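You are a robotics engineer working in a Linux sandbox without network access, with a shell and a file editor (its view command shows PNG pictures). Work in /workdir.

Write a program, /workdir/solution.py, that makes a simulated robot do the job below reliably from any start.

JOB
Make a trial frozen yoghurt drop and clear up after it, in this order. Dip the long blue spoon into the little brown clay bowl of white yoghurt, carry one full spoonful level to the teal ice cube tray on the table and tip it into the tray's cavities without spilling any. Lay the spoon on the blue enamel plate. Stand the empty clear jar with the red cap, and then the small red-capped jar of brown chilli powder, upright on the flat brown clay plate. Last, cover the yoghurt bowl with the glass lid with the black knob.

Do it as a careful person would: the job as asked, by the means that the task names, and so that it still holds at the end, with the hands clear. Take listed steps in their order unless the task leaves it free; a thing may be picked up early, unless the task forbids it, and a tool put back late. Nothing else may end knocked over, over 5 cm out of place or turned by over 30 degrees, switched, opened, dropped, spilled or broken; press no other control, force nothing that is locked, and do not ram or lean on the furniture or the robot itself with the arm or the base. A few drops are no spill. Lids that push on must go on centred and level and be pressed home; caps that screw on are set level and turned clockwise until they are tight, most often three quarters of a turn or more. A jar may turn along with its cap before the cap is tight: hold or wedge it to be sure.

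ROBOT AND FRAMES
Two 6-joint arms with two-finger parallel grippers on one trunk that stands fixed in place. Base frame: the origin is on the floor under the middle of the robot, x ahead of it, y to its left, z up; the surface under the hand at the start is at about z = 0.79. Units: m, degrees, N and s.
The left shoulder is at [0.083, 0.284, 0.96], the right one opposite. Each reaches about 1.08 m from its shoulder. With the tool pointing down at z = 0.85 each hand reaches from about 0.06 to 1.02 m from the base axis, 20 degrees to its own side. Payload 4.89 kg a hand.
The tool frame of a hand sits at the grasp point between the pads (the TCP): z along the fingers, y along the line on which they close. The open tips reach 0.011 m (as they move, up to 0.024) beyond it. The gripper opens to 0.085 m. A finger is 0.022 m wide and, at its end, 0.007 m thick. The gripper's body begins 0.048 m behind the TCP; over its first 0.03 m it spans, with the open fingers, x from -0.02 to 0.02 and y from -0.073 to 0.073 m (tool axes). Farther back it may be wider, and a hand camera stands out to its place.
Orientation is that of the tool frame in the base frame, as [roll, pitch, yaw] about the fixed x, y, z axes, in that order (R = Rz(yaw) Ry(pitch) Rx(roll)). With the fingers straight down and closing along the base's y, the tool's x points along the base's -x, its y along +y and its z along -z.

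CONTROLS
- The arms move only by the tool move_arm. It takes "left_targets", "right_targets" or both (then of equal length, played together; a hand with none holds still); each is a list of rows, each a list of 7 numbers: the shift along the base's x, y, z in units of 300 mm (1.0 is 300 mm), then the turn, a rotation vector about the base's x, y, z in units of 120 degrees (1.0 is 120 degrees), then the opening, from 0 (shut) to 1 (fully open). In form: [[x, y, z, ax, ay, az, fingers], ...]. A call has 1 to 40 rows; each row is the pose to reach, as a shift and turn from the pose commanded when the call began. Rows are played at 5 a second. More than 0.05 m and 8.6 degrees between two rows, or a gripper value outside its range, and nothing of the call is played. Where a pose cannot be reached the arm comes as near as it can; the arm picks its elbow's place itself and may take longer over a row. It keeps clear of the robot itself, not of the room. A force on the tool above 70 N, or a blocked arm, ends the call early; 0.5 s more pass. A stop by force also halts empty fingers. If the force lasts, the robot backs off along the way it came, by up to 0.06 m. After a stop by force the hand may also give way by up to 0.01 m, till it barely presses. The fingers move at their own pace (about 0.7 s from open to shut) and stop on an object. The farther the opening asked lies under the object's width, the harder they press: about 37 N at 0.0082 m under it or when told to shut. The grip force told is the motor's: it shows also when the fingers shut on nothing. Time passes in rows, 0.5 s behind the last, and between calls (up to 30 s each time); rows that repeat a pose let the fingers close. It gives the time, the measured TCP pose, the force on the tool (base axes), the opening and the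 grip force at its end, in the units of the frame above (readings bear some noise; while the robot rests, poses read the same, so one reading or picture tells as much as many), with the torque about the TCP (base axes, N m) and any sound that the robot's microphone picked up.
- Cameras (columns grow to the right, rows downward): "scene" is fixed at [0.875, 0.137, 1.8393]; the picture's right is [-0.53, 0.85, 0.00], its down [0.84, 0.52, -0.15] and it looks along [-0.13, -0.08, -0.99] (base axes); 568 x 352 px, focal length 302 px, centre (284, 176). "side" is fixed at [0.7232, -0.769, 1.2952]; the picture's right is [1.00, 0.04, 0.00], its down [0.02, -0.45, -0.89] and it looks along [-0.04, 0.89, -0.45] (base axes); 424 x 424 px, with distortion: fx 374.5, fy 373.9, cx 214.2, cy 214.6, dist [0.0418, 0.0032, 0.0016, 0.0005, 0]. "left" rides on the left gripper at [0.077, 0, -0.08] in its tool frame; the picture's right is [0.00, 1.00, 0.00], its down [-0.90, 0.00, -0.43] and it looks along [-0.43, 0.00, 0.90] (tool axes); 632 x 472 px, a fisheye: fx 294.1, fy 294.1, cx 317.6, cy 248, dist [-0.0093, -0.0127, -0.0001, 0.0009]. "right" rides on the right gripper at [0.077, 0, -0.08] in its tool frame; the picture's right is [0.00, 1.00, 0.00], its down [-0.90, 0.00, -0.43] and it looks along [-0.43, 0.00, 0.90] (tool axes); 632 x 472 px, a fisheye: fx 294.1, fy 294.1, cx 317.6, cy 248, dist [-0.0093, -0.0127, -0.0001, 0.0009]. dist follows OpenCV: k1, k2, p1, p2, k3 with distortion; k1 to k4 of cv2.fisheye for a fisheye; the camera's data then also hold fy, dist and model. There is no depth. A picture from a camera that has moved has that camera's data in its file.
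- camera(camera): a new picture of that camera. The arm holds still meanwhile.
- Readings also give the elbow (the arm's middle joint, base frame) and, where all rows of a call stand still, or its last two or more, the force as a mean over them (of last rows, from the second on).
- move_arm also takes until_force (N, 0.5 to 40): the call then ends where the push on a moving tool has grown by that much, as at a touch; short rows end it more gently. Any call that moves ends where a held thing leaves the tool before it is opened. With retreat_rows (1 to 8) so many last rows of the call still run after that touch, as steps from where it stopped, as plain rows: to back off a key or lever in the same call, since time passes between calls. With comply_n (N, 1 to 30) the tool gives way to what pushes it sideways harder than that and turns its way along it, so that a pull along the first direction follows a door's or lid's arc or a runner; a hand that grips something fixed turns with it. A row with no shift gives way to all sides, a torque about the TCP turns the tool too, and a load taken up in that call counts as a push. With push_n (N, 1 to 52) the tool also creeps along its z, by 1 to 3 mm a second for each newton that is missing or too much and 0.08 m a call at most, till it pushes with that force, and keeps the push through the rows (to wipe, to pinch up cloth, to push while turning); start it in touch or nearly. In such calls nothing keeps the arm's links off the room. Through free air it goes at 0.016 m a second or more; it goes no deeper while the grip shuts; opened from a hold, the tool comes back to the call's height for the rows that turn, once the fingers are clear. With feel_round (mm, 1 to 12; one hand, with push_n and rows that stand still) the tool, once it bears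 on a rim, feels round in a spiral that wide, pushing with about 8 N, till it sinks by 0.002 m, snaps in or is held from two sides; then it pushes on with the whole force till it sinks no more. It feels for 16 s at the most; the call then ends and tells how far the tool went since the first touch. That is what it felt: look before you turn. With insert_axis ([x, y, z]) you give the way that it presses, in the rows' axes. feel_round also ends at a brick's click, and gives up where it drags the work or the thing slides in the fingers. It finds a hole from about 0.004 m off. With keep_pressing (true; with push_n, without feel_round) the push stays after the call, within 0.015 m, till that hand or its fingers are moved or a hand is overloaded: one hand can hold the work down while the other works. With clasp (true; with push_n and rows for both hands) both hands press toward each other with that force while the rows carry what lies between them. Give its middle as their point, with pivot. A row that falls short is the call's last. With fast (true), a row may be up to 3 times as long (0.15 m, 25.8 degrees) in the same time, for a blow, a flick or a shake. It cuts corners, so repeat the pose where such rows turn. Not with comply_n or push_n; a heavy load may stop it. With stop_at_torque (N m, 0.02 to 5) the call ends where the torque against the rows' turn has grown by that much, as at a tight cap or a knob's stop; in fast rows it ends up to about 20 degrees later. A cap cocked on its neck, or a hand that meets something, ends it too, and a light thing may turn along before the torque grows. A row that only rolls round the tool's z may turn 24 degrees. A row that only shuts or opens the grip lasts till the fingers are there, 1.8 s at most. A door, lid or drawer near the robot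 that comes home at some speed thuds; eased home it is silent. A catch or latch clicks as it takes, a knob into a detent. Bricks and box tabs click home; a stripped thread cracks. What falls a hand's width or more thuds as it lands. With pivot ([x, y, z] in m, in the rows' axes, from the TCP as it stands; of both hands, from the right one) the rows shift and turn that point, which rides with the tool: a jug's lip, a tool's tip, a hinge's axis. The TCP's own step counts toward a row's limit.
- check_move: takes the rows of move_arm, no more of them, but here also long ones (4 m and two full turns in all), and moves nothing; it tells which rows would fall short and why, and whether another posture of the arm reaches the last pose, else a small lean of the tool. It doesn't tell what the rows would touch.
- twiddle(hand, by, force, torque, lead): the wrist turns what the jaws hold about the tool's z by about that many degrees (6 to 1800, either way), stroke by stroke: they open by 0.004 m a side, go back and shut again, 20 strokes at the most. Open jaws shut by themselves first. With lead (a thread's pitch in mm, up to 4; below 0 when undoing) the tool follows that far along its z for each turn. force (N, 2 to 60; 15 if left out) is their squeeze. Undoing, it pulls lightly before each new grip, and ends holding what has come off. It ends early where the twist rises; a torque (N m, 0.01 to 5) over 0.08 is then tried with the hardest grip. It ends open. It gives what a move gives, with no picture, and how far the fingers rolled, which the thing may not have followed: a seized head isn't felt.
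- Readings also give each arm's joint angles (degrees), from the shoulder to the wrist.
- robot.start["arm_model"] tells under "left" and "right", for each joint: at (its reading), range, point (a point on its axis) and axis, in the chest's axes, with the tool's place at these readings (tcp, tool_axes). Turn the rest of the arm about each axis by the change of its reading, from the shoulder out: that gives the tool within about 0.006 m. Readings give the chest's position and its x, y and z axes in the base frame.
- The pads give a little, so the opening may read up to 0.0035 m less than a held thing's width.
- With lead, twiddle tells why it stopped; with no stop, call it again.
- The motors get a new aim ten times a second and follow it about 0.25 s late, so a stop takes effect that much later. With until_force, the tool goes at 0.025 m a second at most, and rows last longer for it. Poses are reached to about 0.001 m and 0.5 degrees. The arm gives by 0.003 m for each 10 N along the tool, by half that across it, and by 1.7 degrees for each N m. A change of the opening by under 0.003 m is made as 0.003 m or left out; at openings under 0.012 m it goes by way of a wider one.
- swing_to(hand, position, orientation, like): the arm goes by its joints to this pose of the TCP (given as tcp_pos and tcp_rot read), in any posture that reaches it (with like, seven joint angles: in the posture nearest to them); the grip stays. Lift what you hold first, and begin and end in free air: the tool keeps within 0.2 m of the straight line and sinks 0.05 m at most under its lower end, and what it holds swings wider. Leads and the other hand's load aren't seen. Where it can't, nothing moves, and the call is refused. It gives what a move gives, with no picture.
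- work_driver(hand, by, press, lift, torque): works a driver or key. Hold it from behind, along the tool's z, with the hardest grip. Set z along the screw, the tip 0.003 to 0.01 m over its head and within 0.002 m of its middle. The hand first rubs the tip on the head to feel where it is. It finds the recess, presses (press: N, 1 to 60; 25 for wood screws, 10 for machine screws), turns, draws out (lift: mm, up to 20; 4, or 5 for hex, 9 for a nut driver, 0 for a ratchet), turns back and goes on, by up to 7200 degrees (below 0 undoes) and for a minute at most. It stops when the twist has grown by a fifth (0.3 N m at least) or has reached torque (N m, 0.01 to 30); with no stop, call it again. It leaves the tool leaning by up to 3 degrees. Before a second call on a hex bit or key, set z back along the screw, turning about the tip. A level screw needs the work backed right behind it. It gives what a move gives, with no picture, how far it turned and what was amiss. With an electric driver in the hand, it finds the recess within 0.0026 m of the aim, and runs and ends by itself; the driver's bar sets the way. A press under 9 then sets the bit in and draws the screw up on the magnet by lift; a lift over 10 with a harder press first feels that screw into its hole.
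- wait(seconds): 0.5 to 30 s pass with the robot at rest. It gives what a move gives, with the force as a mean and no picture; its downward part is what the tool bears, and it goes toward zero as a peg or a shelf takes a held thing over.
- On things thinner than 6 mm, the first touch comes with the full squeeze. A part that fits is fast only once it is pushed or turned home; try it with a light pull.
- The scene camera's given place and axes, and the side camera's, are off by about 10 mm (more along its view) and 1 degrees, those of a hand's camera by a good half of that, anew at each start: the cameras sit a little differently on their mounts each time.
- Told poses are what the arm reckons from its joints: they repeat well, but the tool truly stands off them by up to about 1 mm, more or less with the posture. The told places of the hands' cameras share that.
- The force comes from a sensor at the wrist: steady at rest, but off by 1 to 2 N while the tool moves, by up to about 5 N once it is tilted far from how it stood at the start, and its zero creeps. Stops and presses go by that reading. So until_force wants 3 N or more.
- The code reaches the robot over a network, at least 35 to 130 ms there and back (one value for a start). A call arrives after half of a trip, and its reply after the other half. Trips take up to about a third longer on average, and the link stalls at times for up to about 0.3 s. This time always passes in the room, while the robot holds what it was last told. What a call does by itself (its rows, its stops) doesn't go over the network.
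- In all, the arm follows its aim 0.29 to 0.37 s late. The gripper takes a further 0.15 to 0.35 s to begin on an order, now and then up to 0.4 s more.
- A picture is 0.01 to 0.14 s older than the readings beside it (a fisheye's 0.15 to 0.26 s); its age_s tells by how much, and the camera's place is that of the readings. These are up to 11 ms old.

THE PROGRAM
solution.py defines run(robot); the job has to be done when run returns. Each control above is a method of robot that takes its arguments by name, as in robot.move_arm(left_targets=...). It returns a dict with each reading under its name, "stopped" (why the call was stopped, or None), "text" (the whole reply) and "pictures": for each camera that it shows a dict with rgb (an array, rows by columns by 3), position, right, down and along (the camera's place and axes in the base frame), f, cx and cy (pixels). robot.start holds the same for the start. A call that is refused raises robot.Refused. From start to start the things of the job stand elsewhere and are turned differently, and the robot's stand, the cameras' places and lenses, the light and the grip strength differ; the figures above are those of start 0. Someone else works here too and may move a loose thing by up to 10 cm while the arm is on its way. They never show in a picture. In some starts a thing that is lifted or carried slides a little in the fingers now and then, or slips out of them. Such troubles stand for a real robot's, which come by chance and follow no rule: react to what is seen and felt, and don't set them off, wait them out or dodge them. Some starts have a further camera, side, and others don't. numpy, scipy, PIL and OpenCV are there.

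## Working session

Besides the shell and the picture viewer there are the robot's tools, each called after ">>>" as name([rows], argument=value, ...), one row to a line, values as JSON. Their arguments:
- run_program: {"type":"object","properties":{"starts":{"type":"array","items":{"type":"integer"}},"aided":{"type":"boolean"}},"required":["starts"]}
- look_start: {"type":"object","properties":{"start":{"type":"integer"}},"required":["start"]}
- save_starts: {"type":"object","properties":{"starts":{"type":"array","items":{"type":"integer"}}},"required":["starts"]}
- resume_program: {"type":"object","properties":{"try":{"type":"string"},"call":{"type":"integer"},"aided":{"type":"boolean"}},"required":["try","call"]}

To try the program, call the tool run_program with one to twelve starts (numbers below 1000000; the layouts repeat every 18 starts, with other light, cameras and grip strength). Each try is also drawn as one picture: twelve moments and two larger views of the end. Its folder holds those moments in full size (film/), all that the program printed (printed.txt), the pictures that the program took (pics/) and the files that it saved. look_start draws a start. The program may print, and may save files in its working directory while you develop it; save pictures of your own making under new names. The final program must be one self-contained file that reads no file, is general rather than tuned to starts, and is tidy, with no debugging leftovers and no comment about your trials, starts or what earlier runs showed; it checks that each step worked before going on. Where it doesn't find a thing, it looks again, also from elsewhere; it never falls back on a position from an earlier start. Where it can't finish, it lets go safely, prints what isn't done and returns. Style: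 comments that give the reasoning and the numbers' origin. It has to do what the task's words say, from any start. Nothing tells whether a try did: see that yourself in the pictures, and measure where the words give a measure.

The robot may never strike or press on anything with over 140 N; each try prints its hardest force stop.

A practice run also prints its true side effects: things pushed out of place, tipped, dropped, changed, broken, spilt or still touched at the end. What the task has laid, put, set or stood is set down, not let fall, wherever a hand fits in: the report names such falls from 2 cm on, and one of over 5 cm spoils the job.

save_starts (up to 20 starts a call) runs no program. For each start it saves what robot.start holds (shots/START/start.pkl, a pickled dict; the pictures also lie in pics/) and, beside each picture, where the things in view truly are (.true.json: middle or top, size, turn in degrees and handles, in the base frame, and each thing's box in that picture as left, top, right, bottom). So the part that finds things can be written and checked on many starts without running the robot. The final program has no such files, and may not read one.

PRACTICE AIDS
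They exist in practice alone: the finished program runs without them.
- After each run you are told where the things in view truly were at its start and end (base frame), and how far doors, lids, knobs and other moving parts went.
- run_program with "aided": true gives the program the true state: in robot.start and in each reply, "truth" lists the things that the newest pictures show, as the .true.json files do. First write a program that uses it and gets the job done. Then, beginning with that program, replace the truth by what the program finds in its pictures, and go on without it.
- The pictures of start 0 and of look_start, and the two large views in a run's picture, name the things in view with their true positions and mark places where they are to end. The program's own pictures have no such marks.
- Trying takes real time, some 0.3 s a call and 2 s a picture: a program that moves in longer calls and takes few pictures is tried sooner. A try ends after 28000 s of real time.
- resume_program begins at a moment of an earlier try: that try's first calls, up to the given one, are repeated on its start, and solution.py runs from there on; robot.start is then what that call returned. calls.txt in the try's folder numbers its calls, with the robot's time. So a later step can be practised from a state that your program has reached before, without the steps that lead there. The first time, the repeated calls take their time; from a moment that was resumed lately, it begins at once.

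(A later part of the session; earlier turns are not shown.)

```bash
cd /workdir; sed -n 520,1000p solution.py
```

```text
        at = np.unravel_index(best.argmax(), best.shape)
        if best[at] > 0.25:
            places.append(np.array([*points[at][:2], z, headings[turned[at]], 0]))
        best[length(points - points[at]) < 0.04] = 0
    return places


def normals(pixels):
    """Outward unit normals along a closed curve."""
    run = np.roll(pixels, -1, 0) - np.roll(pixels, 1, 0)
    normal = run[:, ::-1] * (1, -1) / (length(run)[:, None] + 1e-9)
    return normal * np.sign(((pixels - pixels.mean(0)) * normal).sum())


def outline(thing, view, place):
    """Points (own axes) round the coloured part, as this view has it."""
    rings = np.array(thing.rings)
    pixels, count = view.project(in_room(place, rings)), rings.shape[1]
    if thing.sunken or len(rings) == 1:
        return rings[(pixels * normals(pixels[0])).sum(-1).argmin(0), np.arange(count)]
    hull = cv2.convexHull(pixels.reshape(-1, 2).astype(np.float32), returnPoints=False)[:, 0]
    return polygon(rings.reshape(-1, 3)[hull], count)


def edges(thing, view, place, slack):
    """Where the colour really ends, across each visible point of the expected outline.

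    Gives the outline's points (own axes), their outward normals and the edges' pixels,
    the error to expect of each (pixels), and whether a clear edge was there at all."""
    points = outline(thing, view, place)
    pixels = view.project(in_room(place, points))
    normal = normals(pixels)
    scale = view.focal[0] / length(in_room(place, points) - view.position)      # pixels a metre
    error = 0.5 + 0.0008 * scale                # half a pixel, and what the shapes leave out
    offsets = np.linspace(-1, 1, 41) * (slack * scale + 2.5)[:, None]

    def across(by):
        return pixels[:, None] + (offsets + by * error[:, None])[..., None] * normal[:, None]

    # The picture's own contrast places an edge; the colour on its two sides vouches for it.
    side = 1.2 if thing.sunken else 2.0         # the rim round a sunken colour is narrow
    (inside, clear), (outside, also_clear) = (view.shows(thing.colour, across(by)) for by in (-side, side))
    fall = cv2.blur(inside - outside, (3, 1))
    at = np.arange(len(fall)), (fall * length(sample(view.rgb, across(-1)) - sample(view.rgb, across(1)))).argmax(1)
    seen = (clear & also_clear).all(1)
    if view.fisheye:                            # from over half a metre it sees the table too flat
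        seen &= scale > view.focal[0] / 0.55
    return [array[seen] for array in (points, normal, across(0)[at], error, fall[at] > 0.3)]


def fit(thing, views, place_of, guess, least_seen=0.2):
    """Adjust the numbers behind place_of until the outline lies on the edges in all views.

    Gives them, and the share of the visible outline that lies on an edge;
    that is 0 where all edges found add up to less than `least_seen` of one outline."""
    def misses(numbers, found):
        place = place_of(numbers)
        return np.concatenate([((view.project(in_room(place, points)) - pixels) * normal).sum(1) / error
                               for view, (points, normal, pixels, error, _) in zip(views, found)])

    numbers = np.array(guess, float)
    for slack in (0.012, 0.005, 0.003):
        found = [edges(thing, view, place_of(numbers), slack) for view in views]
        sharp = np.concatenate([item[4] for item in found])
        if sharp.sum() < least_seen * len(thing.rings[0]):
            return numbers, 0.0
        numbers = least_squares(lambda n: misses(n, found)[sharp], numbers, loss='cauchy',
                                f_scale=slack / 0.003, x_scale='jac', max_nfev=15).x
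    return numbers, np.mean(sharp & (abs(misses(numbers, found)) < 2.5))


def fit_place(thing, views, place, free, least_seen):
    """Refine those numbers of a place whose indices are in `free`."""
    def place_of(numbers):
        result = np.array(place, float)
        result[free] = numbers
        return result

    numbers, quality = fit(thing, views, place_of, place[free], least_seen)
    return place_of(numbers), quality


def fit_standing(thing, views, place, least_seen=0.2):
    """Refine the place of a thing whose height and slope are known."""
    return fit_place(thing, views, place, [0, 1] if thing.is_round else [0, 1, 3], least_seen)


def fit_fallen(thing, views, place):
    """Refine height and slope too. The first view gave the place, so the guesses lie on its
    line of sight, up to the height of the bowl's rim and as steep as a spoon in the bowl."""
    sight = views[0].position - place[:3]
    free, leans = ([0, 1, 2], [0]) if thing.is_round else ([0, 1, 2, 3, 4], [0, 8, -8, 16, -16, -24])
    guesses = [np.r_[place[:3] + sight * (TABLE + height - place[2]) / sight[2], place[3], lean]
               for height in (0, 0.015, 0.03, 0.045) for lean in leans]
    fits = (fit_place(thing, views, guess, free, 0.3) for guess in guesses)
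    return max(((found, quality * (found[2] < TABLE + 0.055)) for found, quality in fits), key=lambda item: item[1])


def lid_heading(views, place):
    """Heading of the oval lid's long axis: along its steel rim the picture is smooth,
    while an oval that is turned wrongly runs over the lace."""
    rim = toward(np.arange(0, 360, 2)) * (0.108, 0.0885, 0) + (0, 0, 0.008)
    headings = np.arange(0, 180, 5)
    points = np.array([in_room(np.r_[place[:3], heading, 0], rim) for heading in headings])
    rough, count = 0, 1
    for view in views:
        pixels = view.project(points)
        clear = sample(view.clear, pixels)[:, 1:] > 0.99
        rough += (np.minimum(abs(np.diff(sample(view.rgb[..., 1], pixels))), 0.1) * clear).sum(1)
        count += clear.sum(1)
    return headings[np.argmin(rough / count)]


def covered_length(view, place):
    """Length of the spoon's rim that lies under yoghurt. A load bulges over the rim,
    whereas the film that stays on a used spoon leaves the rim blue."""
    x = np.arange(-0.03, 0.0401, 0.002)
    angles = np.degrees(np.arccos(x / 0.0485))
    sides = []
    for side in (-1, 1):
        across = np.array([spoon_rim(side * angles, inset) for inset in np.linspace(-0.002, 0.006, 9)])
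        blue, clear = view.shows('blue', view.project(in_room(place, across)))
        if clear.mean() > 0.9:
            sides.append(0.002 * (blue.max(0) < 0.15).sum())
    if not sides:
        raise Unseen("the spoon's bowl is not in view")
    return np.mean(sides)


def yoghurt_area(view, tray):
    """Area of the tray's cavities in which yoghurt shows. Shaded, it has over 0.3 of the
    cloth's brightness, and it is as red as it is green, which even a glaring teal is not."""
    cell = 0.002
    pixels = view.project(in_room(tray, grid((-0.12, 0.12, -0.038, 0.038), 0.03, cell)))
    r, g, _ = np.moveaxis(sample(view.rgb, pixels), -1, 0)
    return cell ** 2 * ((r > 0.3) & (r > 0.88 * g) & (sample(view.clear, pixels) > 0.99)).sum()


def cap_slide(view, jar, place):
    """How far a held jar hangs below this place: where, on the camera's side, its red cap ends."""
    edge = in_room(place, jar.rings[1])
    near = edge[np.argsort(length(edge - view.position))[:7]]
    slides = np.arange(-0.01, 0.045, 0.001)
    red = view.shows('red', view.project([raised(near, -slide) for slide in slides]))[0].mean(1)
    return slides[3 + np.argmax(np.convolve(red, [-1, -1, -1, 0, 1, 1, 1], 'valid'))]

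# ------------------------------------------------------ moving and looking

ROOM = 0.02         # clearance kept on the way
TIGHT = 0.003       # least clearance at a grip or a set-down
LIFT = 0.04         # carrying height: clears a plate's rim, and a fall from it harms nothing
HAND_CAMERA = (0.077, 0, -0.08)     # in the tool's axes
STAND_OFF = 0.07    # from here, a hand has a last look at what it is about to take
GENTLY = {'step': 0.025, 'turn': 5}     # a row with a load: half of what move_arm allows
SAG = 5             # degrees; with ROOM, this lets a spoon droop by 10 between the pads


def mirrored(hand, pose):
    """A pose written for the left hand, for either hand."""
    return np.multiply(pose, (1, -INWARD[hand], 1, -INWARD[hand], 1))


def backed(pose, by=STAND_OFF):
    return shifted(pose, -by * tool_axes(pose)[..., 2])


def gap_between(balls, others):
    """Least gap between each pose's balls and a fixed set of others."""
    gaps = np.full(balls.shape[:2], np.inf)
    for radius in np.unique(others[:, 3]):
        apart = cKDTree(others[others[:, 3] == radius, :3]).query(balls[..., :3])[0]
        gaps = np.minimum(gaps, apart - radius - balls[..., 3])
    return gaps.min(1)


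class Rig:
    """The robot, and what it knows of the table."""

    REST = (0.42, 0.58, 1.08, -40, 0)       # beside the table's end, out of the overhead view
    # Turned and tilted every way, to tell a camera's shift from its turn; all above the jars.
    CALIBRATION = ((0.6, 0.23, 1.0, -105, 10), (0.62, 0.24, 1.03, -35, 20),
                   (0.58, 0.24, 0.99, 25, -20), (0.6, 0.27, 1.0, 95, 0))
    LOOKOUTS = ((0.5, 0.22, 1.08, 0, 0), (0.78, 0.25, 1.06, 0, 10))
    SIDINGS = ((0.4, 0.0), (0.5, 0.33))     # over the table's near end, where an arm hides little

    def __init__(self, robot):
        self.robot, self.reading = robot, robot.start
        self.opening = {hand: FULL_OPENING for hand in HANDS}       # as last ordered
        self.mounts = {camera: np.zeros(6) for camera in ('scene', *HANDS)}
        self.places, self.holds, self.views, self.cloth = {}, {}, {}, None
        self.fallen = set()         # things that slipped out and have not been gripped since

    # Readings

    def rotation(self, hand):
        return Rotation.from_euler('xyz', self.reading[hand + '_tcp_rot'], degrees=True).as_matrix()

    def pose(self, hand):
        tool = self.rotation(hand)
        lean = np.degrees(np.arctan2(-tool[2, 0], -tool[2, 2]))
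        return unwound(hand, [*self.reading[hand + '_tcp_pos'], bearing(tool[:, 1]) - 90, lean])

    def width(self, hand):
        return self.reading[hand + '_gripper_width']

    # Checking moves beforehand

    def balls(self, hand, poses, hold, opening):
        """Balls round the arm, followed by points round what it holds."""
        balls = arm_balls(hand, poses, opening)
        if hold is None:
            return balls
        for sag in (0, SAG) if hold.thing.grip.flat else (0,):
            places = hold.place_from(np.atleast_2d(poses) - (0, 0, 0, 0, sag))
            points = places[:, None, :3] + hold.thing.footprint() @ axes(places).transpose(0, 2, 1)
            balls = np.concatenate([balls, np.pad(points, ((0, 0), (0, 0), (0, 1)))], 1)
        return balls

    def swept(self, hand, rows):
        """All balls of an arm, as it is now, along these rows."""
        return self.balls(hand, rows, self.holds.get(hand), self.width(hand)).reshape(-1, 4)

    def clearance(self, hand, poses, hold, opening, ignore=(), avoid=None):
        """Free room round the arm and its load in each pose; -1 where it is out of reach."""
        balls = self.balls(hand, poses, hold, opening)
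        centres, radii = balls[..., :3], balls[..., 3]
        gaps = np.where(radii > 0.015, centres[..., 2] - TABLE, 1.0)      # only tips go down to the table
        # Tall chairs stand along both sides of the table, from where its round end ends.
        (front, right), (_, left) = self.cloth.min(0), self.cloth.max(0)
        inside = np.minimum(centres[..., 1] - right, left - centres[..., 1]) + 0.04
        gaps = np.minimum(gaps, np.maximum(inside, front + 0.47 - centres[..., 0]))
        for thing, place in self.places.items():
            if thing not in ignore and not (hold and hold.thing is thing):
                gaps = np.minimum(gaps, distance_to(thing, place, centres))
        gaps = (gaps - radii).min(1)
        if avoid is not None:
            gaps = np.minimum(gaps, gap_between(balls, avoid) - ROOM)
        return np.where(solve_arm(hand, poses)[0] > 0, gaps, -1.0)

    def route(self, hand, goal):
        """Corner poses of the lowest, most direct clear way to the goal."""
        start, goal = self.pose(hand), unwound(hand, goal)
        hold, other = self.holds.get(hand), self.swept(OTHER[hand], self.pose(OTHER[hand]))
        lowest = max(start[2], goal[2])
        if hold is None and length(goal[:2] - start[:2]) > 0.15:
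            lowest = max(lowest, TABLE + 0.21)          # an empty hand crosses above the jars
        rises, pulls = (0, 0.025, 0.05, 0.1, 0.15, 0.2), (0, 0.15, 0.4, 0.8)
        for room, rise, pull in itertools.product((ROOM, ROOM / 3), rises, pulls):
            corners = [start, start.copy(), goal.copy(), goal]
            for corner in corners[1:3]:                 # at mid-reach, the arm gets higher
                corner[:2] += pull * (mirrored(hand, self.LOOKOUTS[0]) - corner)[:2]
                corner[2] = lowest + rise
            rows = np.vstack([start, line(*corners, step=0.015, turn=4)])
            gaps = self.clearance(hand, rows, hold, self.width(hand), avoid=other)
            wanted = np.full(len(rows), room)           # near a tight end, just no tighter than there
            for end, overlap in ((0, 0.05), (-1, 0.01)):
                near = length(rows[:, :3] - rows[end, :3]) + 0.003 * abs(rows[:, 3] - rows[end, 3])
                wanted = np.minimum(wanted, max(gaps[end], -overlap) - 0.002 + 0.1 * near)
            if (gaps[1:] >= wanted[1:]).all():
                return corners
        raise NoWay(f'no clear way for the {hand} hand')

    # Moving

    def play(self, rows, **options):
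        """Run rows of poses, given by hand. Gives whether a touch ended the move."""
        count = max(len(poses) for poses in rows.values())
        for first in range(0, count, 40):
            targets = {}
            for hand, poses in rows.items():
                poses = np.array(poses, float)[np.arange(first, min(first + 40, count)).clip(0, len(poses) - 1)]
                turns = Rotation.from_matrix(tool_axes(poses) @ self.rotation(hand).T).as_rotvec(degrees=True)
                targets[hand + '_targets'] = np.c_[(poses[:, :3] - self.pose(hand)[:3]) / 0.3, turns / 120,
                                                   np.full(len(poses), self.opening[hand] / FULL_OPENING)].tolist()
            try:
                self.reading = self.robot.move_arm(**targets, **options)
            except self.robot.Refused as refusal:
                raise Trouble(f'a move was refused: {refusal}') from refusal
            self.check_holds()
            if self.reading['stopped']:
                if 'until_force' in options:
                    return True
                raise Trouble(f"a move was {self.reading['stopped']}")
        for hand, poses in rows.items():
            miss = self.pose(hand) - poses[-1]
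            if length(miss[:3]) > 0.01 or length(wrap(miss[3:])) > 4:
                raise Trouble(f'the {hand} hand fell short of its aim')
        return False

    def check_holds(self):
        """A thing is lost if the robot felt it go, or if the pads have closed well past its width."""
        for hand, hold in list(self.holds.items()):
            if 'left the tool' in (self.reading['stopped'] or '') or self.width(hand) < 0.45 * hold.thing.grip.width:
                self.fallen.add(self.part_from(hand, TABLE))
                raise Trouble(f'the {hold.thing.name} slipped out of the hand')

    def part_from(self, hand, height):
        """Note that the held thing is now to be looked for under the hand, at this height; gives it."""
        hold = self.holds.pop(hand)
        x, y, _, heading, _ = hold.place_from(self.pose(hand))
        self.places[hold.thing] = np.array([x, y, height, heading, 0])
        return hold.thing

    def go(self, hand, *poses, step=0.04, turn=7.0, **options):
        """Straight through these poses, for short moves that were checked as part of a plan."""
        corners = [self.pose(hand), *unwound(hand, poses)]
        return self.play({hand: line(*corners, step=step, turn=turn)}, **options)

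    def travel(self, hand, goal, **pace):
        self.play({hand: line(*self.route(hand, goal), **pace)})

    def feel(self, hand, pose, step=0.002):
        """Creep toward a pose and stop at the first touch (the sensor needs over 3 N)."""
        return self.go(hand, pose, step=step, until_force=4.5)

    def set_fingers(self, hand, opening):
        self.opening[hand] = opening
        self.reading = self.robot.move_arm(**{hand + '_targets': [[0] * 6 + [opening / FULL_OPENING]] * 2})

    def rest(self, hand):
        goal = mirrored(hand, self.REST)
        if length(self.pose(hand)[:3] - goal[:3]) > 0.01:
            self.travel(hand, goal)

    def clear_hands(self):
        for hand in HANDS:
            self.rest(hand)

    def both_to(self, pose):
        """Both hands to mirrored poses high above everything."""
        self.play({hand: line(self.pose(hand), mirrored(hand, pose)) for hand in HANDS})

    # Looking

    def look(self, cameras=('scene', *HANDS)):
        """New views. A picture is up to 0.26 s old, so the arms first stand a moment."""
        self.reading = self.robot.wait(seconds=0.5)
        self.check_holds()
        arms = {hand: (self.pose(hand), self.width(hand)) for hand in HANDS}
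        self.views = {camera: View(camera, self.robot.camera(camera=camera)['pictures'][camera],
                                   self.mounts[camera], arms) for camera in cameras}
        return list(self.views.values())

    def survey(self):
        """Calibrate the cameras, then find the cloth and everything on it."""
        views = []
        for pose in self.CALIBRATION:
            self.both_to(pose)
            views += self.look(HANDS)
        self.both_to(self.REST)
        views += self.look(['scene'])
        self.mounts = calibrate(views)
        self.cloth = find_cloth(views[-1])
        self.find(*THINGS)

    def on_cloth(self, place):
        """How far inside the cloth's edge a place lies."""
        return cv2.pointPolygonTest(self.cloth, (float(place[0]), float(place[1])), True)

    def views_of(self, thing):
        """The latest views, less what the hands hold and what else may spoil the thing's outline."""
        blanked = {hold.thing: hold.place_from(self.pose(hand)) for hand, hold in self.holds.items()}
        for other, place in self.places.items():
            if (other in JARS and thing not in JARS) or (other, thing) == (BLUE_PLATE, SPOON):
                blanked[other] = place
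        blanked.pop(thing, None)
        return [view.without(blanked) for view in self.views.values()]

    def recognise(self, thing, anywhere=False):
        """Whether the latest views show the thing; its place is brought up to date."""
        views, known = self.views_of(thing), self.places.get(thing)
        area, z, place, quality = WORK_AREA, TABLE, None, 0
        if known is not None:
            # On its plate, only the end of the spoon's handle stands out.
            place, quality = fit_standing(thing, views, known, 0.1 if thing is SPOON else 0.2)
            if thing is BOWL and quality < SURE:
                # In the flat view under the lid, the yoghurt's outline shifts with its level; the wall's doesn't.
                wall, merit = fit_standing(BOWL_WALL, views, known)
                if merit >= LIKELY:
                    place, quality = wall, max(merit, quality)
            if not anywhere:                                    # people shift things by up to 0.1 m
                reach = 0.14 + length(thing.rings[0][:, :2]).max()
                area, z = (known[:2, None] + (-reach, reach)).ravel(), known[2]
        others = [where[:2] for other, where in self.places.items()
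                  if other is not thing and other.colour == thing.colour]
        guesses = (guess for view in views for guess in candidates(thing, view, self.cloth, area, z))
        # A fallen spoon may be tilted and half white, but nothing else is long and blue.
        needed = LIKELY if thing is SPOON and thing in self.fallen else CONVINCING
        while quality < SURE and (guess := next(guesses, None)) is not None:
            found, merit = fit_standing(thing, views, guess, least_seen=0.5)
            if merit >= max(needed, quality) and all(length(found[:2] - other) > 0.03 for other in others):
                place, quality = found, merit
        if quality < LIKELY:
            return False
        if thing is LID:
            place[3] = lid_heading(views, place)
        self.places[thing] = place
        return True

    def glance(self, *things):
        """Look from where the hands are: whether all these things are seen.
        The jars are followed too, as they are tall enough to get in a hand's way."""
        self.look()
        for jar in JARS:
            if jar in self.places and jar not in things:
                self.recognise(jar)
        return all([self.recognise(thing) for thing in things])

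    def watch(self, worker, rows, target, elevations):
        """Point the other hand's camera at a place, from nearby and from its side,
        at one of these angles above the level, clear of the worker's rows to come."""
        hand = OTHER[worker]
        options = list(itertools.product((0.2, 0.23, 0.27, 0.32, 0.38), elevations, range(0, 360, 10)))
        away, elevation, heading = np.transpose(options)
        eyes = target[:3] - away[:, None] * axes(np.c_[np.zeros((len(away), 3)), heading, -elevation])[..., 0]
        poses = np.c_[eyes, heading, 58 - elevation]        # the camera then looks past the fingertips
        poses = unwound(hand, shifted(poses, -tool_axes(poses) @ HAND_CAMERA))
        busy = self.swept(worker, np.vstack([self.pose(worker), rows]))
        room = self.clearance(hand, poses, None, FULL_OPENING, avoid=busy)
        cost = away + 0.15 * abs(toward(heading) @ toward(target[3])) + 0.003 * abs(elevation - elevations[0])
        self.opening[hand] = FULL_OPENING
        for index in [i for i in np.argsort(cost) if room[i] > ROOM][:12]:
            with contextlib.suppress(NoWay):
                return self.travel(hand, poses[index])
        raise NoWay(f'the {hand} hand finds no place to watch from')

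    def viewpoints(self):
        """Moves (hand, pose) that may bring a hidden thing into view: the free hands look
        from elsewhere, then a loaded one moves aside, high enough to clear the lid's knob."""
        for pose in (*self.LOOKOUTS, self.REST):
            yield from ((hand, mirrored(hand, pose)) for hand in HANDS if hand not in self.holds)
        for (hand, hold), (x, y) in itertools.product(self.holds.items(), self.SIDINGS):
            pose = unwound(hand, [x, -INWARD[hand] * y, TABLE + 0.11 + hold.point[2], *self.pose(hand)[3:]])
            if self.clearance(hand, pose, hold, self.width(hand))[0] > TIGHT:
                yield hand, pose

    def find(self, *things):
        """Look for the things, from elsewhere if need be."""
        viewpoints = self.viewpoints()
        while True:
            self.glance()
            things = [thing for thing in things if not (self.recognise(thing) or self.recognise(thing, True))]
            if not things:
                return
            hand, pose = next(viewpoints, (None, None))
            if hand is None:
                raise Trouble(f'the {things[0].name} is nowhere to be seen')
            with contextlib.suppress(NoWay):
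                self.travel(hand, pose, **(GENTLY if hand in self.holds else {}))

    def find_fallen(self, thing):
        """A fallen thing may lie on top of others, so look from overhead and from the side:
        with the nearer hand, and in doubt with the other one too."""
        self.clear_hands()
        self.find(thing)
        place = self.places[thing]
        for idle in sorted(HANDS, key=lambda hand: -length(place[:3] - ARM_BASE[hand])):
            with contextlib.suppress(NoWay):
                self.watch(idle, self.pose(idle), raised(place, thing.grip.point[2] + 0.02), (45, 55, 35))
            self.look()
            found, quality = fit_fallen(thing, self.views_of(thing), place)
            if quality >= CONVINCING:
                break
        if quality >= LIKELY:       # heights are good to 5 mm, so below that it is flat on the cloth
            self.places[thing] = found if found[2] > TABLE + 0.005 else np.r_[found[:2], TABLE, found[3], 0]

    def has_stayed(self, thing, tolerance):
        """Look again: whether the thing is still where it was last seen."""
        before = self.places[thing]
        if not self.glance(thing):
            return False
        change = self.places[thing] - before
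        turned = 0 if thing.is_round else abs(wrap(2 * change[3])) / 2
        return length(change[:2]) + 0.1 * np.radians(turned) < tolerance


# ------------------------------------------------- picking up, setting down

class Handler(Rig):
    """Takes things and sets them down."""
```

```bash
cd /workdir; sed -n 1000,1470p solution.py
```

```text
    def best_pose(self, hand, poses, hold, ignore, cost=0.0):
        """Of several poses to grip or release in, the one with the most room and reach to spare."""
        poses, grip = unwound(hand, poses), hold.thing.grip
        stages = [poses, raised(poses, LIFT), backed(poses)]
        room = np.min([self.clearance(hand, stage, None, grip.opening, (hold.thing, *ignore))
                       for stage in stages], 0)
        spare = np.min([solve_arm(hand, stage)[0] for stage in stages], 0)
        twist = abs(poses[:, 3] - bearing(poses[:, :3] - ARM_BASE[hand]))
        # A millimetre of room counts like a degree of joint travel, until there is plenty of each.
        merit = 1000 * np.minimum(room, 0.025) + np.minimum(spare, 15) - 0.05 * twist - cost
        merit[room < TIGHT] = -np.inf
        return poses[merit.argmax()] if np.isfinite(merit.max()) else None

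    def grips(self, thing, place):
        """The possible ways (hand, hold) to take a thing from a place, the best first."""
        grip = thing.grip
        hands = sorted(HANDS, key=lambda hand: abs(length(place[:3] - ARM_BASE[hand]) - 0.6))
        for shift, lean, hand in itertools.product(grip.shifts, grip.leans, hands):
            point = np.add(grip.point, (shift, 0, 0))
            holds = [Hold(thing, point, turn, lean) for turn in ([0] if grip.flat else range(0, 360, 10))]
            pose = self.best_pose(hand, [hold.pose_for(place) for hold in holds], holds[0], ())
            if pose is not None:
                yield hand, Hold(thing, point, wrap(pose[3] - place[3]), lean)

    def release_pose(self, hand, hold, spots, support=None):
        """The best pose that brings the held thing to one of the spots (places, costs)."""
        places, cost = spots
        poses = hold.pose_for(places)
        room = self.clearance(hand, poses, hold, hold.thing.grip.width, [support])
        cost = np.where(room > 0, cost - 1000 * np.minimum(room, 0.01), np.inf)
        return self.best_pose(hand, poses, hold, [support], cost)

    def pick(self, thing, serves):
        """Pick the thing up, if possible so that serves(hand, hold). Gives the hand."""
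        if thing in self.fallen:
            self.find_fallen(thing)
        for _ in range(4):
            self.find(thing)
            place = self.places[thing]
            options = list(self.grips(thing, place))
            if not options:
                raise Trouble(f'no hand can get at the {thing.name}')
            hand, hold = next((option for option in options if serves(*option)), options[0])
            self.rest(OTHER[hand])
            self.opening[hand] = thing.grip.opening
            self.travel(hand, backed(hold.pose_for(place)))
            if self.has_stayed(thing, 0.012) and self.close_on(hand, hold) and self.lift(hand):
                return hand
        raise Trouble(f'the {thing.name} could not be gripped')

    def close_on(self, hand, hold):
        """From the stand-off: go in, make sure the thing is between the pads, and shut them."""
        thing, grip = hold.thing, hold.thing.grip
        if not grip.flat:
            hold.turn = wrap(self.pose(hand)[3] - self.places[thing][3])
        pose = hold.pose_for(self.places[thing])
        self.go(hand, backed(pose, 0.055))
        blocked = self.feel(hand, raised(pose, 0.005) if grip.flat else pose, step=0.005)
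        if not blocked and self.has_stayed(thing, 0.008):
            if grip.flat:
                # The handle is 7 mm thin, so the tips go right down to the table,
                # and back by what they grow in shutting plus half a millimetre.
                touched = self.feel(hand, raised(pose, -0.01), step=0.0015)
                growth = fingertip(grip.width) - fingertip(grip.opening)
                self.go(hand, np.r_[pose[:2], self.pose(hand)[2] + growth + 0.0003, pose[3:]])
                if not touched:     # a handle that juts into the air is taken deeper
                    hold.point = raised(hold.point, self.pose(hand)[2] - pose[2])
            self.set_fingers(hand, 0)
            if abs(self.width(hand) - grip.width) < 0.0105:     # the spoon's neck is 8 mm narrower
                self.holds[hand] = hold
                self.fallen.discard(thing)
                del self.places[thing]
                return True
            self.set_fingers(hand, grip.opening)
        self.go(hand, backed(pose), step=0.015)
        return False

    def jar_slide(self, hand):
        hold, (view,) = self.holds[hand], self.look([hand])
        return cap_slide(view, hold.thing, hold.place_from(self.pose(hand)))

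    def lift(self, hand):
        """Lift what was just gripped; gives whether it is held well. A jar that slides
        down toward the fingertips might not last the way, so it is set down again."""
        pose = self.pose(hand)
        self.go(hand, raised(pose, LIFT), step=0.012)
        if self.holds[hand].thing in JARS and self.jar_slide(hand) > 0.01:
            self.lower(hand, pose)
            self.let_go(hand, pose)
        return hand in self.holds

    def put(self, hand, spots, support=None):
        """Set the held thing down at one of spots(), on the support if there is one."""
        hold, outset, only_hidden = self.holds[hand], self.pose(hand), False
        self.rest(OTHER[hand])
        for _ in range(4):
            pose = self.release_pose(hand, hold, spots(), support)
            if pose is None:
                raise Trouble(f'there is no place in reach for the {hold.thing.name}')
            self.travel(hand, raised(pose, LIFT), **GENTLY)
            if support is None:
                break
            before = self.places[support]
            if hold.thing is LID:       # its glass mirrors the lights, so look under it
                with contextlib.suppress(NoWay):
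                    self.watch(hand, pose, raised(before, 0.025), (14, 17, 20))
            if self.has_stayed(support, 0.008) or (only_hidden and self.places[support] is before):
                break
            if self.places[support] is before:      # not seen: step back to tell moved from hidden
                self.rest(OTHER[hand])
                self.travel(hand, outset, **GENTLY)
                self.find(support)
                only_hidden = length(self.places[support][:2] - before[:2]) < 0.008
        else:
            raise Trouble(f'the {support.name} does not stay in place')
        self.lower(hand, pose)
        self.let_go(hand, pose)

    def lower(self, hand, pose):
        """Feel down to about this pose; all the way, as the thing may have slid and touch early."""
        if not (self.feel(hand, raised(pose, 0.008), 0.004) or self.feel(hand, raised(pose, -0.015), 0.0015)):
            self.go(hand, raised(pose, LIFT), step=0.012)
            raise Trouble(f'nothing was felt under the {self.holds[hand].thing.name}')

    def let_go(self, hand, pose):
        """Release a thing that was lowered toward this pose, and draw back."""
        thing = self.part_from(hand, self.holds[hand].place_from(pose)[2])
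        self.set_fingers(hand, thing.grip.opening)
        self.go(hand, backed(pose), step=0.015)

    def put_aside(self, hand, near, suits=lambda place: True):
        """Set the held thing on open cloth, at the suitable place that is nearest to a point."""
        hold, points = self.holds[hand], grid(WORK_AREA, TABLE, 0.025).reshape(-1, 3)
        size = length(hold.thing.footprint()).max()
        room = np.min([distance_to(other, place, points) for other, place in self.places.items()]
                      + [[self.on_cloth(point) - size for point in points]], 0)
        points = points[room > min(size, 0.04) + 0.035]
        for point in points[np.argsort(length(points[:, :2] - near[:2]))[:80]]:
            spots = in_all_headings([point]), 0.0
            pose = self.release_pose(hand, hold, spots)
            if pose is not None and suits(hold.place_from(pose)):
                return self.put(hand, lambda: spots)
        raise Trouble(f'there is no free place for the {hold.thing.name}')

    def fetch(self, thing, serves):
        """Get the thing into a hand so that serves(hand, hold), and give that hand.
        Where the first grip can't do that, the thing is set on the table and taken anew."""
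        for _ in range(3):
            hand = next((h for h, hold in self.holds.items() if hold.thing is thing), None) or self.pick(thing, serves)
            if serves(hand, self.holds[hand]):
                return hand
            takers = [(h, lean) for h in HANDS for lean in thing.grip.leans
                      if serves(h, Hold(thing, thing.grip.point, 0, lean))]
            if not takers:
                break
            # Aim well inside the taker's reach, on its line to where the thing is now.
            base = ARM_BASE[takers[0][0]]
            self.put_aside(hand, base + 0.8 * toward(bearing(self.pose(hand)[:3] - base)),
                           lambda place: any((h, hold.lean) in takers and serves(h, hold)
                                             for h, hold in self.grips(thing, place)))
        raise Trouble(f'the {thing.name} cannot be brought where it is needed')


# ----------------------------------------------------------------- the job

SPOON_TIP = (0.1385, 0, 0)      # the front edge of the spoon's underside
# The scoop, one row each: the tip's distance past the bowl's middle, its height over the table,
# and the spoon's downward slope. The tip follows the bowl's floor 3 mm above it, as flat as the
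# handle over the near rim allows. The pace, 0.05 to 0.07 m a second, lifts the heap before it
# can run back, yet keeps the yoghurt's drag from turning the spoon between the pads.
SCOOP = np.array([(-0.005, 0.047, 31), (-0.005, 0.032, 31), (-0.005, 0.02, 31), (-0.003, 0.011, 29.5),
                  (0.008, 0.009, 26), (0.022, 0.0095, 22), (0.034, 0.014, 17), (0.042, 0.021, 12.5),
                  (0.042, 0.031, 8), (0.042, 0.041, 3.5), (0.042, 0.051, 0), (0.041, 0.062, -1),
                  (0.04, 0.073, -1), (0.039, 0.083, 0)])
FULL_SPOON = 0.026              # rim under yoghurt: 0.04 m goes with a heaped 21 ml
EMPTY_SPOON = 0.01              # allows for a glint on the bare rim
CAVITY_PITCH = 0.0353           # measured along the tray's rows of seven
PLATE_FLOOR = 0.007             # height of the clay plate's flat middle; touch finds the rest
JAR_GAP = 0.009                 # about three times the error of a place found by sight
# What each thing ends on, and how far off that support's middle it may be.
DESTINATIONS = {SPOON: (BLUE_PLATE, 0.09), EMPTY_JAR: (CLAY_PLATE, 0.06),
                CHILLI_JAR: (CLAY_PLATE, 0.065), LID: (BOWL, 0.015)}


class Job(Handler):
    """The steps of the job; each ends with a check and may be called again after trouble."""

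    def __init__(self, robot):
        super().__init__(robot)
        self.tipped = False

    # The yoghurt drop

    def scoop_rows(self, hold, heading):
        centre = self.places[BOWL][:3]
        places = [[*(centre + along * toward(heading) + (0, 0, z)), heading, -slope] for along, z, slope in SCOOP]
        return hold.pose_for(np.array(places), SPOON_TIP)

    def scoop_heading(self, hand, hold):
        """Preferably across the table, so that the other hand sees the spoon from the side."""
        for heading in sorted(range(-180, 180, 10), key=lambda h: abs(wrap(h - 70 * INWARD[hand]))):
            if self.clearance(hand, self.scoop_rows(hold, heading), hold, SPOON.grip.width, [BOWL]).min() > 0.012:
                return heading
        return None

    def tipping_rows(self, hold, along, heading, steepest):
        """Tip the spoon about its lip, which sinks to 11 mm above the tray's middle line."""
        tray = self.places[TRAY]
        x, y, z = tray[:3] + along * toward(wrap(2 * tray[3]) / 2)
        places = [[x, y, z + max(0.043, 0.078 - 0.0007 * slope), heading, -slope]
                  for slope in np.linspace(0, steepest, 16)]
        return hold.pose_for(np.array(places), SPOON_TIP)

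    def tipping_plan(self, hand, hold):
        """Thick yoghurt only leaves a nearly upright spoon, so take the steepest tip in reach.
        It runs off both corners of the lip: set aslant over a crossing of the tray's ribs,
        each corner is over the middle of a cavity and far from the tray's edge."""
        def cost(plan):
            along, heading, steepest = plan
            swing = abs(wrap(heading - 70 * INWARD[hand]))      # from the scoop's heading
            return 200 * abs(along) + abs((heading - self.places[TRAY][3]) % 90 - 45) - 4 * steepest + 0.15 * swing

        crossings = CAVITY_PITCH * np.arange(-2.5, 3)
        for plan in sorted(itertools.product(crossings, range(-180, 180, 5), (88, 84, 80)), key=cost):
            rows = self.tipping_rows(hold, *plan)
            if (solve_arm(hand, np.vstack([rows, raised(rows[-1], 0.02)]))[0].min() > 5
                    and self.clearance(hand, rows, hold, SPOON.grip.width, [TRAY]).min() > ROOM):
                return plan
        return None

    def can_make_drop(self, hand, hold):
        """For scooping, the fingers keep to the handle's outer half, well away from the yoghurt."""
        can_scoop = hold.point[0] < -0.05 and self.scoop_heading(hand, hold) is not None
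        return (can_scoop or self.tipped) and self.tipping_plan(hand, hold) is not None

    def watch_spoon(self, hand, rows):
        spoon = self.holds[hand].place_from(self.pose(hand))
        self.watch(hand, rows, np.r_[in_room(spoon, (0.1, 0, 0)), spoon[3:]], (30, 38, 46, 24))

    def measure_spoon(self, hand):
        """Measure how the spoon really sits in the fingers: it may have slid or sagged."""
        hold, pose = self.holds[hand], self.pose(hand)

        def held(numbers):
            return Hold(SPOON, (numbers[0], 0, hold.point[2]), 0, numbers[1])

        fits = []
        for slide, sag in itertools.product((0, -0.015, 0.015), (0, 6, -6, 12, 18)):
            fits.append(fit(SPOON, [self.views[h] for h in HANDS], lambda n: held(n).place_from(pose),
                            (hold.point[0] + slide, hold.lean + sag)))
            if fits[-1][1] > CONVINCING:
                break
        numbers, quality = max(fits, key=lambda item: item[1])
        if quality < LIKELY:
            raise Unseen('the spoon is not seen in the hand')
        self.holds[hand] = held(numbers)

    def spoon_load(self, hand):
        return covered_length(self.views[OTHER[hand]], self.holds[hand].place_from(self.pose(hand)))

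    def aim_at_bowl(self, hand):
        """Bring the spoon's tip just over the yoghurt and the other hand to watch it; gives the heading."""
        for _ in range(4):
            heading = self.scoop_heading(hand, self.holds[hand])
            if heading is None:
                raise Trouble('the spoon cannot get into the bowl')
            rows = self.scoop_rows(self.holds[hand], heading)
            if length(self.pose(hand)[:3] - rows[-1, :3]) > 0.02:
                self.rest(OTHER[hand])
            self.travel(hand, rows[-1], step=0.03, turn=6)
            self.watch_spoon(hand, rows)
            if not self.has_stayed(BOWL, 0.012):
                self.find(BOWL)
                continue
            self.measure_spoon(hand)
            rows = self.scoop_rows(self.holds[hand], heading)
            self.go(hand, raised(rows[0], 0.015), rows[0], step=0.02)
            if self.has_stayed(BOWL, 0.004):
                self.measure_spoon(hand)
                return heading
            self.go(hand, rows[-1], step=0.02)
        raise Trouble('the bowl does not stay in place')

    def scoop(self, hand):
        is_full = True
        for _ in range(4):
            heading = self.aim_at_bowl(hand)
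            before = self.holds[hand]
            rows = self.scoop_rows(before, heading)
            # After a short spoonful, rise twice as fast by leaving out two rows.
            self.play({hand: rows if is_full else np.delete(rows, (8, 10), 0)}, fast=True)
            self.glance(TRAY)
            self.measure_spoon(hand)
            is_full = self.spoon_load(hand) >= FULL_SPOON
            self.go(hand, self.scoop_rows(self.holds[hand], heading)[-1], step=0.01, turn=2)
            # A spoon that has drooped brings its heap up on the brink, where it would drip later.
            if is_full and abs(self.holds[hand].lean - before.lean) < 4.5:
                return
        raise Trouble('the spoon does not come up full and level')

    def carry(self, hand):
        """Bring the level spoon over the tray and the other hand to watch it; gives the tipping plan."""
        for _ in range(4):
            plan = self.tipping_plan(hand, self.holds[hand])
            if plan is None:
                raise Trouble('the spoon cannot be tipped over the tray')
            rows = self.tipping_rows(self.holds[hand], *plan)
            try:
                self.travel(hand, rows[0], **GENTLY)
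            except NoWay:
                self.rest(OTHER[hand])
                self.travel(hand, rows[0], **GENTLY)
            self.watch_spoon(hand, rows)
            if self.has_stayed(TRAY, 0.012):
                self.measure_spoon(hand)
                return plan
            self.find(TRAY)
        raise Trouble('the tray does not stay in place')

    def tip(self, hand, plan):
        # Pause at a third of the slope, before the bulk runs off, to check the aim once more.
        rows = self.tipping_rows(self.holds[hand], *plan)
        self.go(hand, *rows[:6])
        if not self.has_stayed(TRAY, 0.012):
            self.go(hand, *rows[5::-1])
            raise Trouble('the tray has moved')
        with contextlib.suppress(Unseen):
            self.measure_spoon(hand)
        rows = self.tipping_rows(self.holds[hand], *plan)
        self.tipped = True
        self.go(hand, *rows[5:])
        # Let it run off, then jog the last bead off the lip.
        down, up = rows[-1], raised(rows[-1], 0.02)
        self.play({hand: [down] * 3 + [up, up, down, down] * 2})
        self.go(hand, *rows[::-1])

    def make_drop(self):
        hand = self.fetch(SPOON, self.can_make_drop)
        if not self.tipped:         # one spoonful only, however often this step is tried
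            self.glance(BOWL, TRAY)
            self.scoop(hand)
        plan = self.carry(hand)
        if not self.tipped and self.spoon_load(hand) < FULL_SPOON / 2:
            raise Trouble('the spoon has not arrived full')
        self.tip(hand, plan)
        self.glance(TRAY)
        self.measure_spoon(hand)
        if self.spoon_load(hand) > EMPTY_SPOON:
            raise Trouble('yoghurt is left on the spoon')

    def tray_has_yoghurt(self):
        """A spoonful shows as 4 to 10 cm² from above, and as over 1 cm² from the side."""
        self.glance(TRAY)
        return sum(yoghurt_area(view, self.places[TRAY]) for view in self.views_of(TRAY)) > 0.8e-4

    def check_tray(self):
        """Look steeply into the cavities under the spoon's tip, and if need be from elsewhere."""
        for hand, hold in list(self.holds.items()):
            tip = in_room(hold.place_from(self.pose(hand)), SPOON_TIP)
            with contextlib.suppress(NoWay):
                self.watch(hand, self.pose(hand), np.r_[tip[:2], TABLE + 0.03, self.pose(hand)[3:]], (65, 55, 75))
        lookouts = list(itertools.product(HANDS, self.LOOKOUTS))
        while not self.tray_has_yoghurt():
            if not lookouts:
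                raise Unseen('no yoghurt is seen in the tray')
            hand, pose = lookouts.pop(0)
            self.rest(OTHER[hand])
            self.travel(hand, mirrored(hand, pose))

    # Clearing up

    def spoon_spots(self):
        """The spoon is longer than the plate is wide: its bowl goes inside, its handle
        over the rim. Drawn back by 0.04 m, its centre of mass is over the plate's middle."""
        options = list(itertools.product((0.04, 0.05, 0.06, 0.075), range(0, 360, 5)))
        centre = self.places[BLUE_PLATE][:3] + (0, 0, 0.02)
        places = np.array([[*(centre - back * toward(heading)), heading, 0] for back, heading in options])
        # The handle's end should stay out from under the lid that is to come.
        to_bowl = length((places[:, :3] - 0.14 * toward(places[:, 3]) - self.places[BOWL][:3])[:, :2])
        return places, 1000 * (length(places[:, :3] - centre) + 2 * np.maximum(0.135 - to_bowl, 0))

    def jar_spots(self, jar):
        """Both jars stand in a row through the plate's flat middle, the empty one on the far side."""
        centre = self.places[CLAY_PLATE][:3] + (0, 0, PLATE_FLOOR)
        if jar is EMPTY_JAR:
            base = min(ARM_BASE.values(), key=lambda point: length(point - centre))
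            points = [centre + (0.025 + JAR_GAP / 2) * toward(bearing(centre - base))]
        else:
            points = np.r_[self.places[EMPTY_JAR][:2], centre[2]] + circle(0.034 + 0.025 + JAR_GAP, 0)[::3]
            points = points[np.argsort(length(points - centre))[:7]]
        places = in_all_headings(points)
        return places, 2000 * length(places[:, :3] - centre)

    def spots(self, thing):
        """The places (and their costs) where a thing may end."""
        if thing is LID:            # it lies flat on the bowl's rim
            return in_all_headings([self.places[BOWL][:3] + (0, 0, 0.041)]), 0.0
        return self.spoon_spots() if thing is SPOON else self.jar_spots(thing)

    def is_cleared_away(self, thing):
        support, tolerance = DESTINATIONS[thing]
        return length(self.places[thing][:2] - self.places[support][:2]) < tolerance

    def clear_away(self, thing):
        support = DESTINATIONS[thing][0]
        if thing not in self.fallen:        # else it may hide the support, which put() looks at anyway
            self.find(support)
        hand = self.fetch(thing, lambda h, hold: self.release_pose(h, hold, self.spots(thing), support) is not None)
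        self.put(hand, lambda: self.spots(thing), support)
        self.find(thing)
        if not self.is_cleared_away(thing):
            raise Trouble(f'the {thing.name} is not well on the {support.name}')

    def review(self):
        """With the hands away, see that everything still is as it was left."""
        self.clear_hands()
        self.find(BLUE_PLATE, CLAY_PLATE, *DESTINATIONS)
        for thing in DESTINATIONS:
            if not self.is_cleared_away(thing):
                self.clear_away(thing)
        self.clear_hands()

    # When something goes wrong

    def recover(self):
        """Lift empty hands clear of the table and open them."""
        for hand in HANDS:
            with contextlib.suppress(Trouble):
                if hand not in self.holds:
                    self.go(hand, raised(self.pose(hand), 0.05 * (self.pose(hand)[2] < TABLE + 0.2)), step=0.015)
                    self.set_fingers(hand, FULL_OPENING)

    def give_up(self):
        """Set down whatever is held, on open cloth or else where the hand is, and withdraw."""
        for hand in list(self.holds):
            with contextlib.suppress(Trouble):
                self.put_aside(hand, self.pose(hand))
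            if hand in self.holds:
                height = self.holds[hand].place_from(self.pose(hand))[2] - TABLE
                self.feel(hand, raised(self.pose(hand), -height - 0.01), step=0.004)
                self.let_go(hand, self.pose(hand))
        self.clear_hands()

    def attempt(self, name, step, tries=3):
        for _ in range(tries):
            try:
                step()
                return True
            except Trouble as trouble:
                print(f'Trouble while trying to {name}: {trouble}.')
                self.recover()
        return False


def run(robot):
    job = Job(robot)
    steps = [('find the things', job.survey),
             ('tip a spoonful of yoghurt into the tray', job.make_drop),
             ('see the yoghurt in the tray', job.check_tray),
             ('lay the spoon on the enamel plate', lambda: job.clear_away(SPOON)),
             ('stand the empty jar on the clay plate', lambda: job.clear_away(EMPTY_JAR)),
             ('stand the chilli jar on the clay plate', lambda: job.clear_away(CHILLI_JAR)),
             ('cover the bowl with the lid', lambda: job.clear_away(LID)),
             ('look everything over with the hands away', job.review)]
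    for done, (name, step) in enumerate(steps):
        if not job.attempt(name, step):
            job.attempt('let go and withdraw', job.give_up, tries=1)
            print('Not done: ' + '; '.join(name for name, _ in steps[done:]) + '.')
            return
    print('The job is done.')
```

>>> run_program(starts=[58])

```text
start 58: the program ran to its end; ended at 263 s after 218 calls; force stops 0; side effects: none; picture: runs/036_start58/film.png
truly, at the start (base frame, m): enamel spoon middle [0.635, -0.041, 0.793], turned -174.0 degrees; nut bowl middle [0.67, 0.165, 0.811], turned -31.0 degrees; ice cube tray middle [0.67, 0.37, 0.806], turned 0.0 degrees; enamel plate middle [1.013, 0.011, 0.801], turned -89.0 degrees; small jar middle [0.83, -0.19, 0.854], turned -90.0 degrees; clay plate middle [0.92, 0.25, 0.801], turned -90.0 degrees; chilli powder jar middle [0.92, 0.44, 0.844], turned -90.0 degrees; slow cooker lid middle [0.368, 0.265, 0.821], turned -63.0 degrees; small jar cap middle [0.83, -0.19, 0.929], turned -90.0 degrees; chilli powder jar cap middle [0.92, 0.44, 0.909], turned -90.0 degrees
truly, at the end (base frame, m): enamel spoon middle [0.979, 0.026, 0.814], turned -25.0 degrees; nut bowl middle [0.67, 0.165, 0.811], turned -31.0 degrees; ice cube tray middle [0.67, 0.37, 0.806], turned 0.0 degrees; enamel plate middle [1.014, 0.011, 0.801], turned -89.0 degrees; small jar middle [0.951, 0.244, 0.858], turned -60.0 degrees; clay plate middle [0.92, 0.25, 0.801], turned -90.0 degrees; chilli powder jar middle [0.886, 0.259, 0.848], turned -100.0 degrees; slow cooker lid middle [0.669, 0.166, 0.863], turned -95.0 degrees
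The job is done.
```

View /workdir/runs/036_start58/film.png

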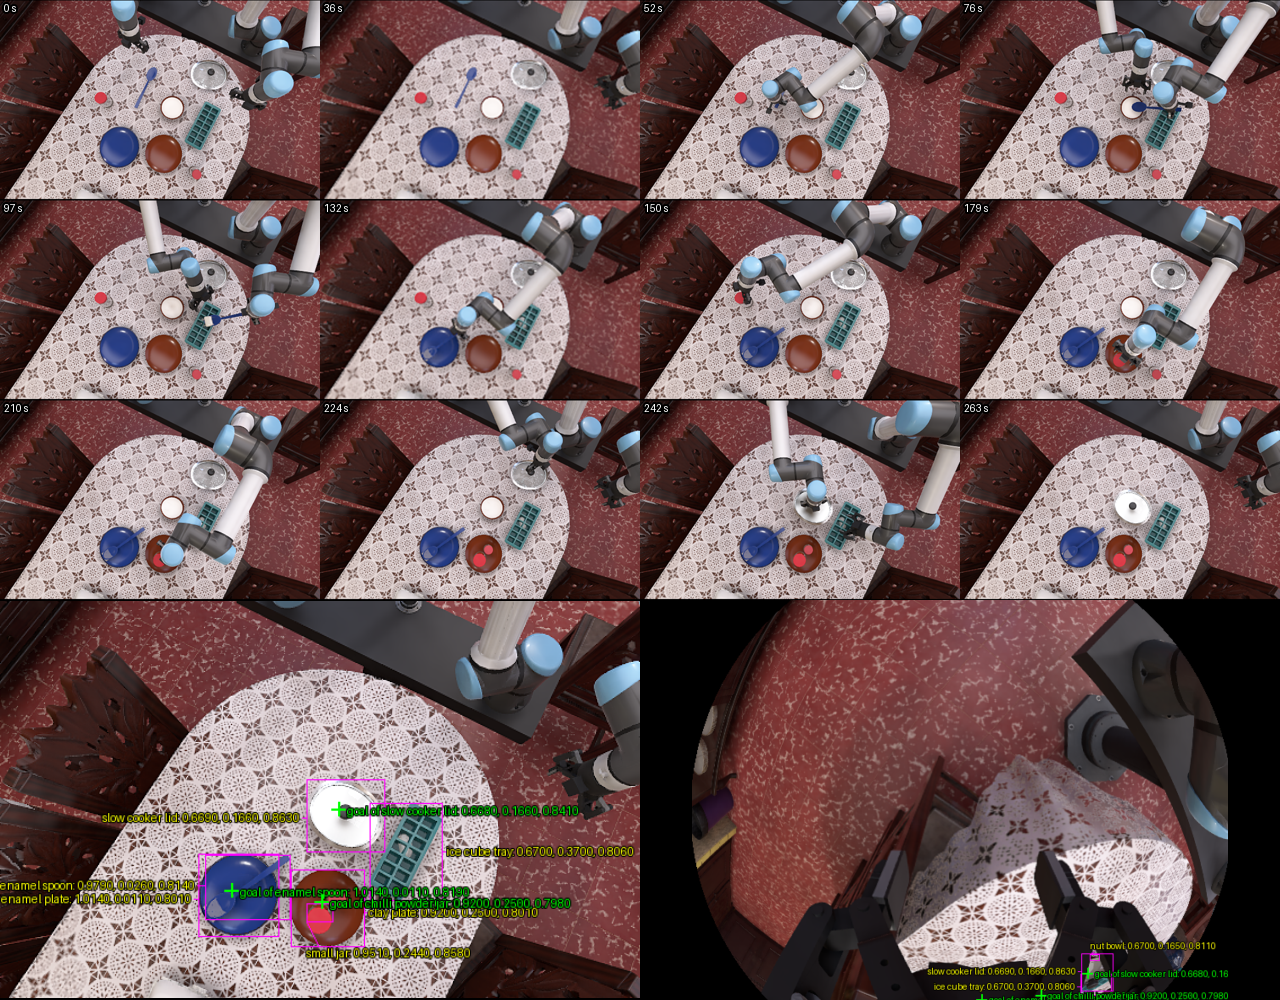

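```bash
cd /workdir; cat runs/031_start58/printed.txt; echo ---; cat runs/036_start58/printed.txt; echo ---; sed -n 55,75p runs/031_start58/calls.txt | cut -c1-200
```

```text
Trouble while trying to tip a spoonful of yoghurt into the tray: the spoon slipped out of the hand.
Trouble while trying to tip a spoonful of yoghurt into the tray: no hand can get at the spoon.
Trouble while trying to tip a spoonful of yoghurt into the tray: no hand can get at the spoon.
Not done: tip a spoonful of yoghurt into the tray; see the yoghurt in the tray; lay the spoon on the enamel plate; stand the empty jar on the clay plate; stand the chilli jar on the clay plate; cover the bowl with the lid; look everything over with the hands away.
---
The job is done.
---
55 70.9 s camera
56 72.7 s move_arm
57 73.8 s move_arm
58 74.7 s move_arm
59 75.8 s move_arm
60 76.9 s wait
61 77.0 s camera
62 77.1 s camera
63 77.2 s camera
64 78.3 s move_arm
65 79.4 s move_arm
66 80.3 s move_arm
67 81.5 s move_arm
68 85.6 s move_arm
```

>>> resume_program(try="031_start58", call=68)

```text
start 58: the program ran to its end; ended at 376 s after 242 calls; force stops 0; side effects: none; picture: runs/037_start58/film.png
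truly, at the start (base frame, m): enamel spoon middle [0.635, -0.041, 0.793], turned -174.0 degrees; nut bowl middle [0.67, 0.165, 0.811], turned -31.0 degrees; ice cube tray middle [0.67, 0.37, 0.806], turned 0.0 degrees; enamel plate middle [1.013, 0.011, 0.801], turned -89.0 degrees; small jar middle [0.83, -0.19, 0.854], turned -90.0 degrees; clay plate middle [0.92, 0.25, 0.801], turned -90.0 degrees; chilli powder jar middle [0.92, 0.44, 0.844], turned -90.0 degrees; slow cooker lid middle [0.368, 0.265, 0.821], turned -63.0 degrees; small jar cap middle [0.83, -0.19, 0.929], turned -90.0 degrees; chilli powder jar cap middle [0.92, 0.44, 0.909], turned -90.0 degrees
truly, at the end (base frame, m): enamel spoon middle [0.979, 0.024, 0.815], turned -25.0 degrees; nut bowl middle [0.67, 0.165, 0.811], turned -31.0 degrees; ice cube tray middle [0.67, 0.37, 0.806], turned 0.0 degrees; enamel plate middle [1.013, 0.011, 0.801], turned -89.0 degrees; small jar middle [0.951, 0.244, 0.858], turned -60.0 degrees; clay plate middle [0.92, 0.25, 0.801], turned -90.0 degrees; chilli powder jar middle [0.887, 0.26, 0.848], turned -100.0 degrees; slow cooker lid middle [0.668, 0.166, 0.863], turned -89.0 degrees
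The job is done.
```

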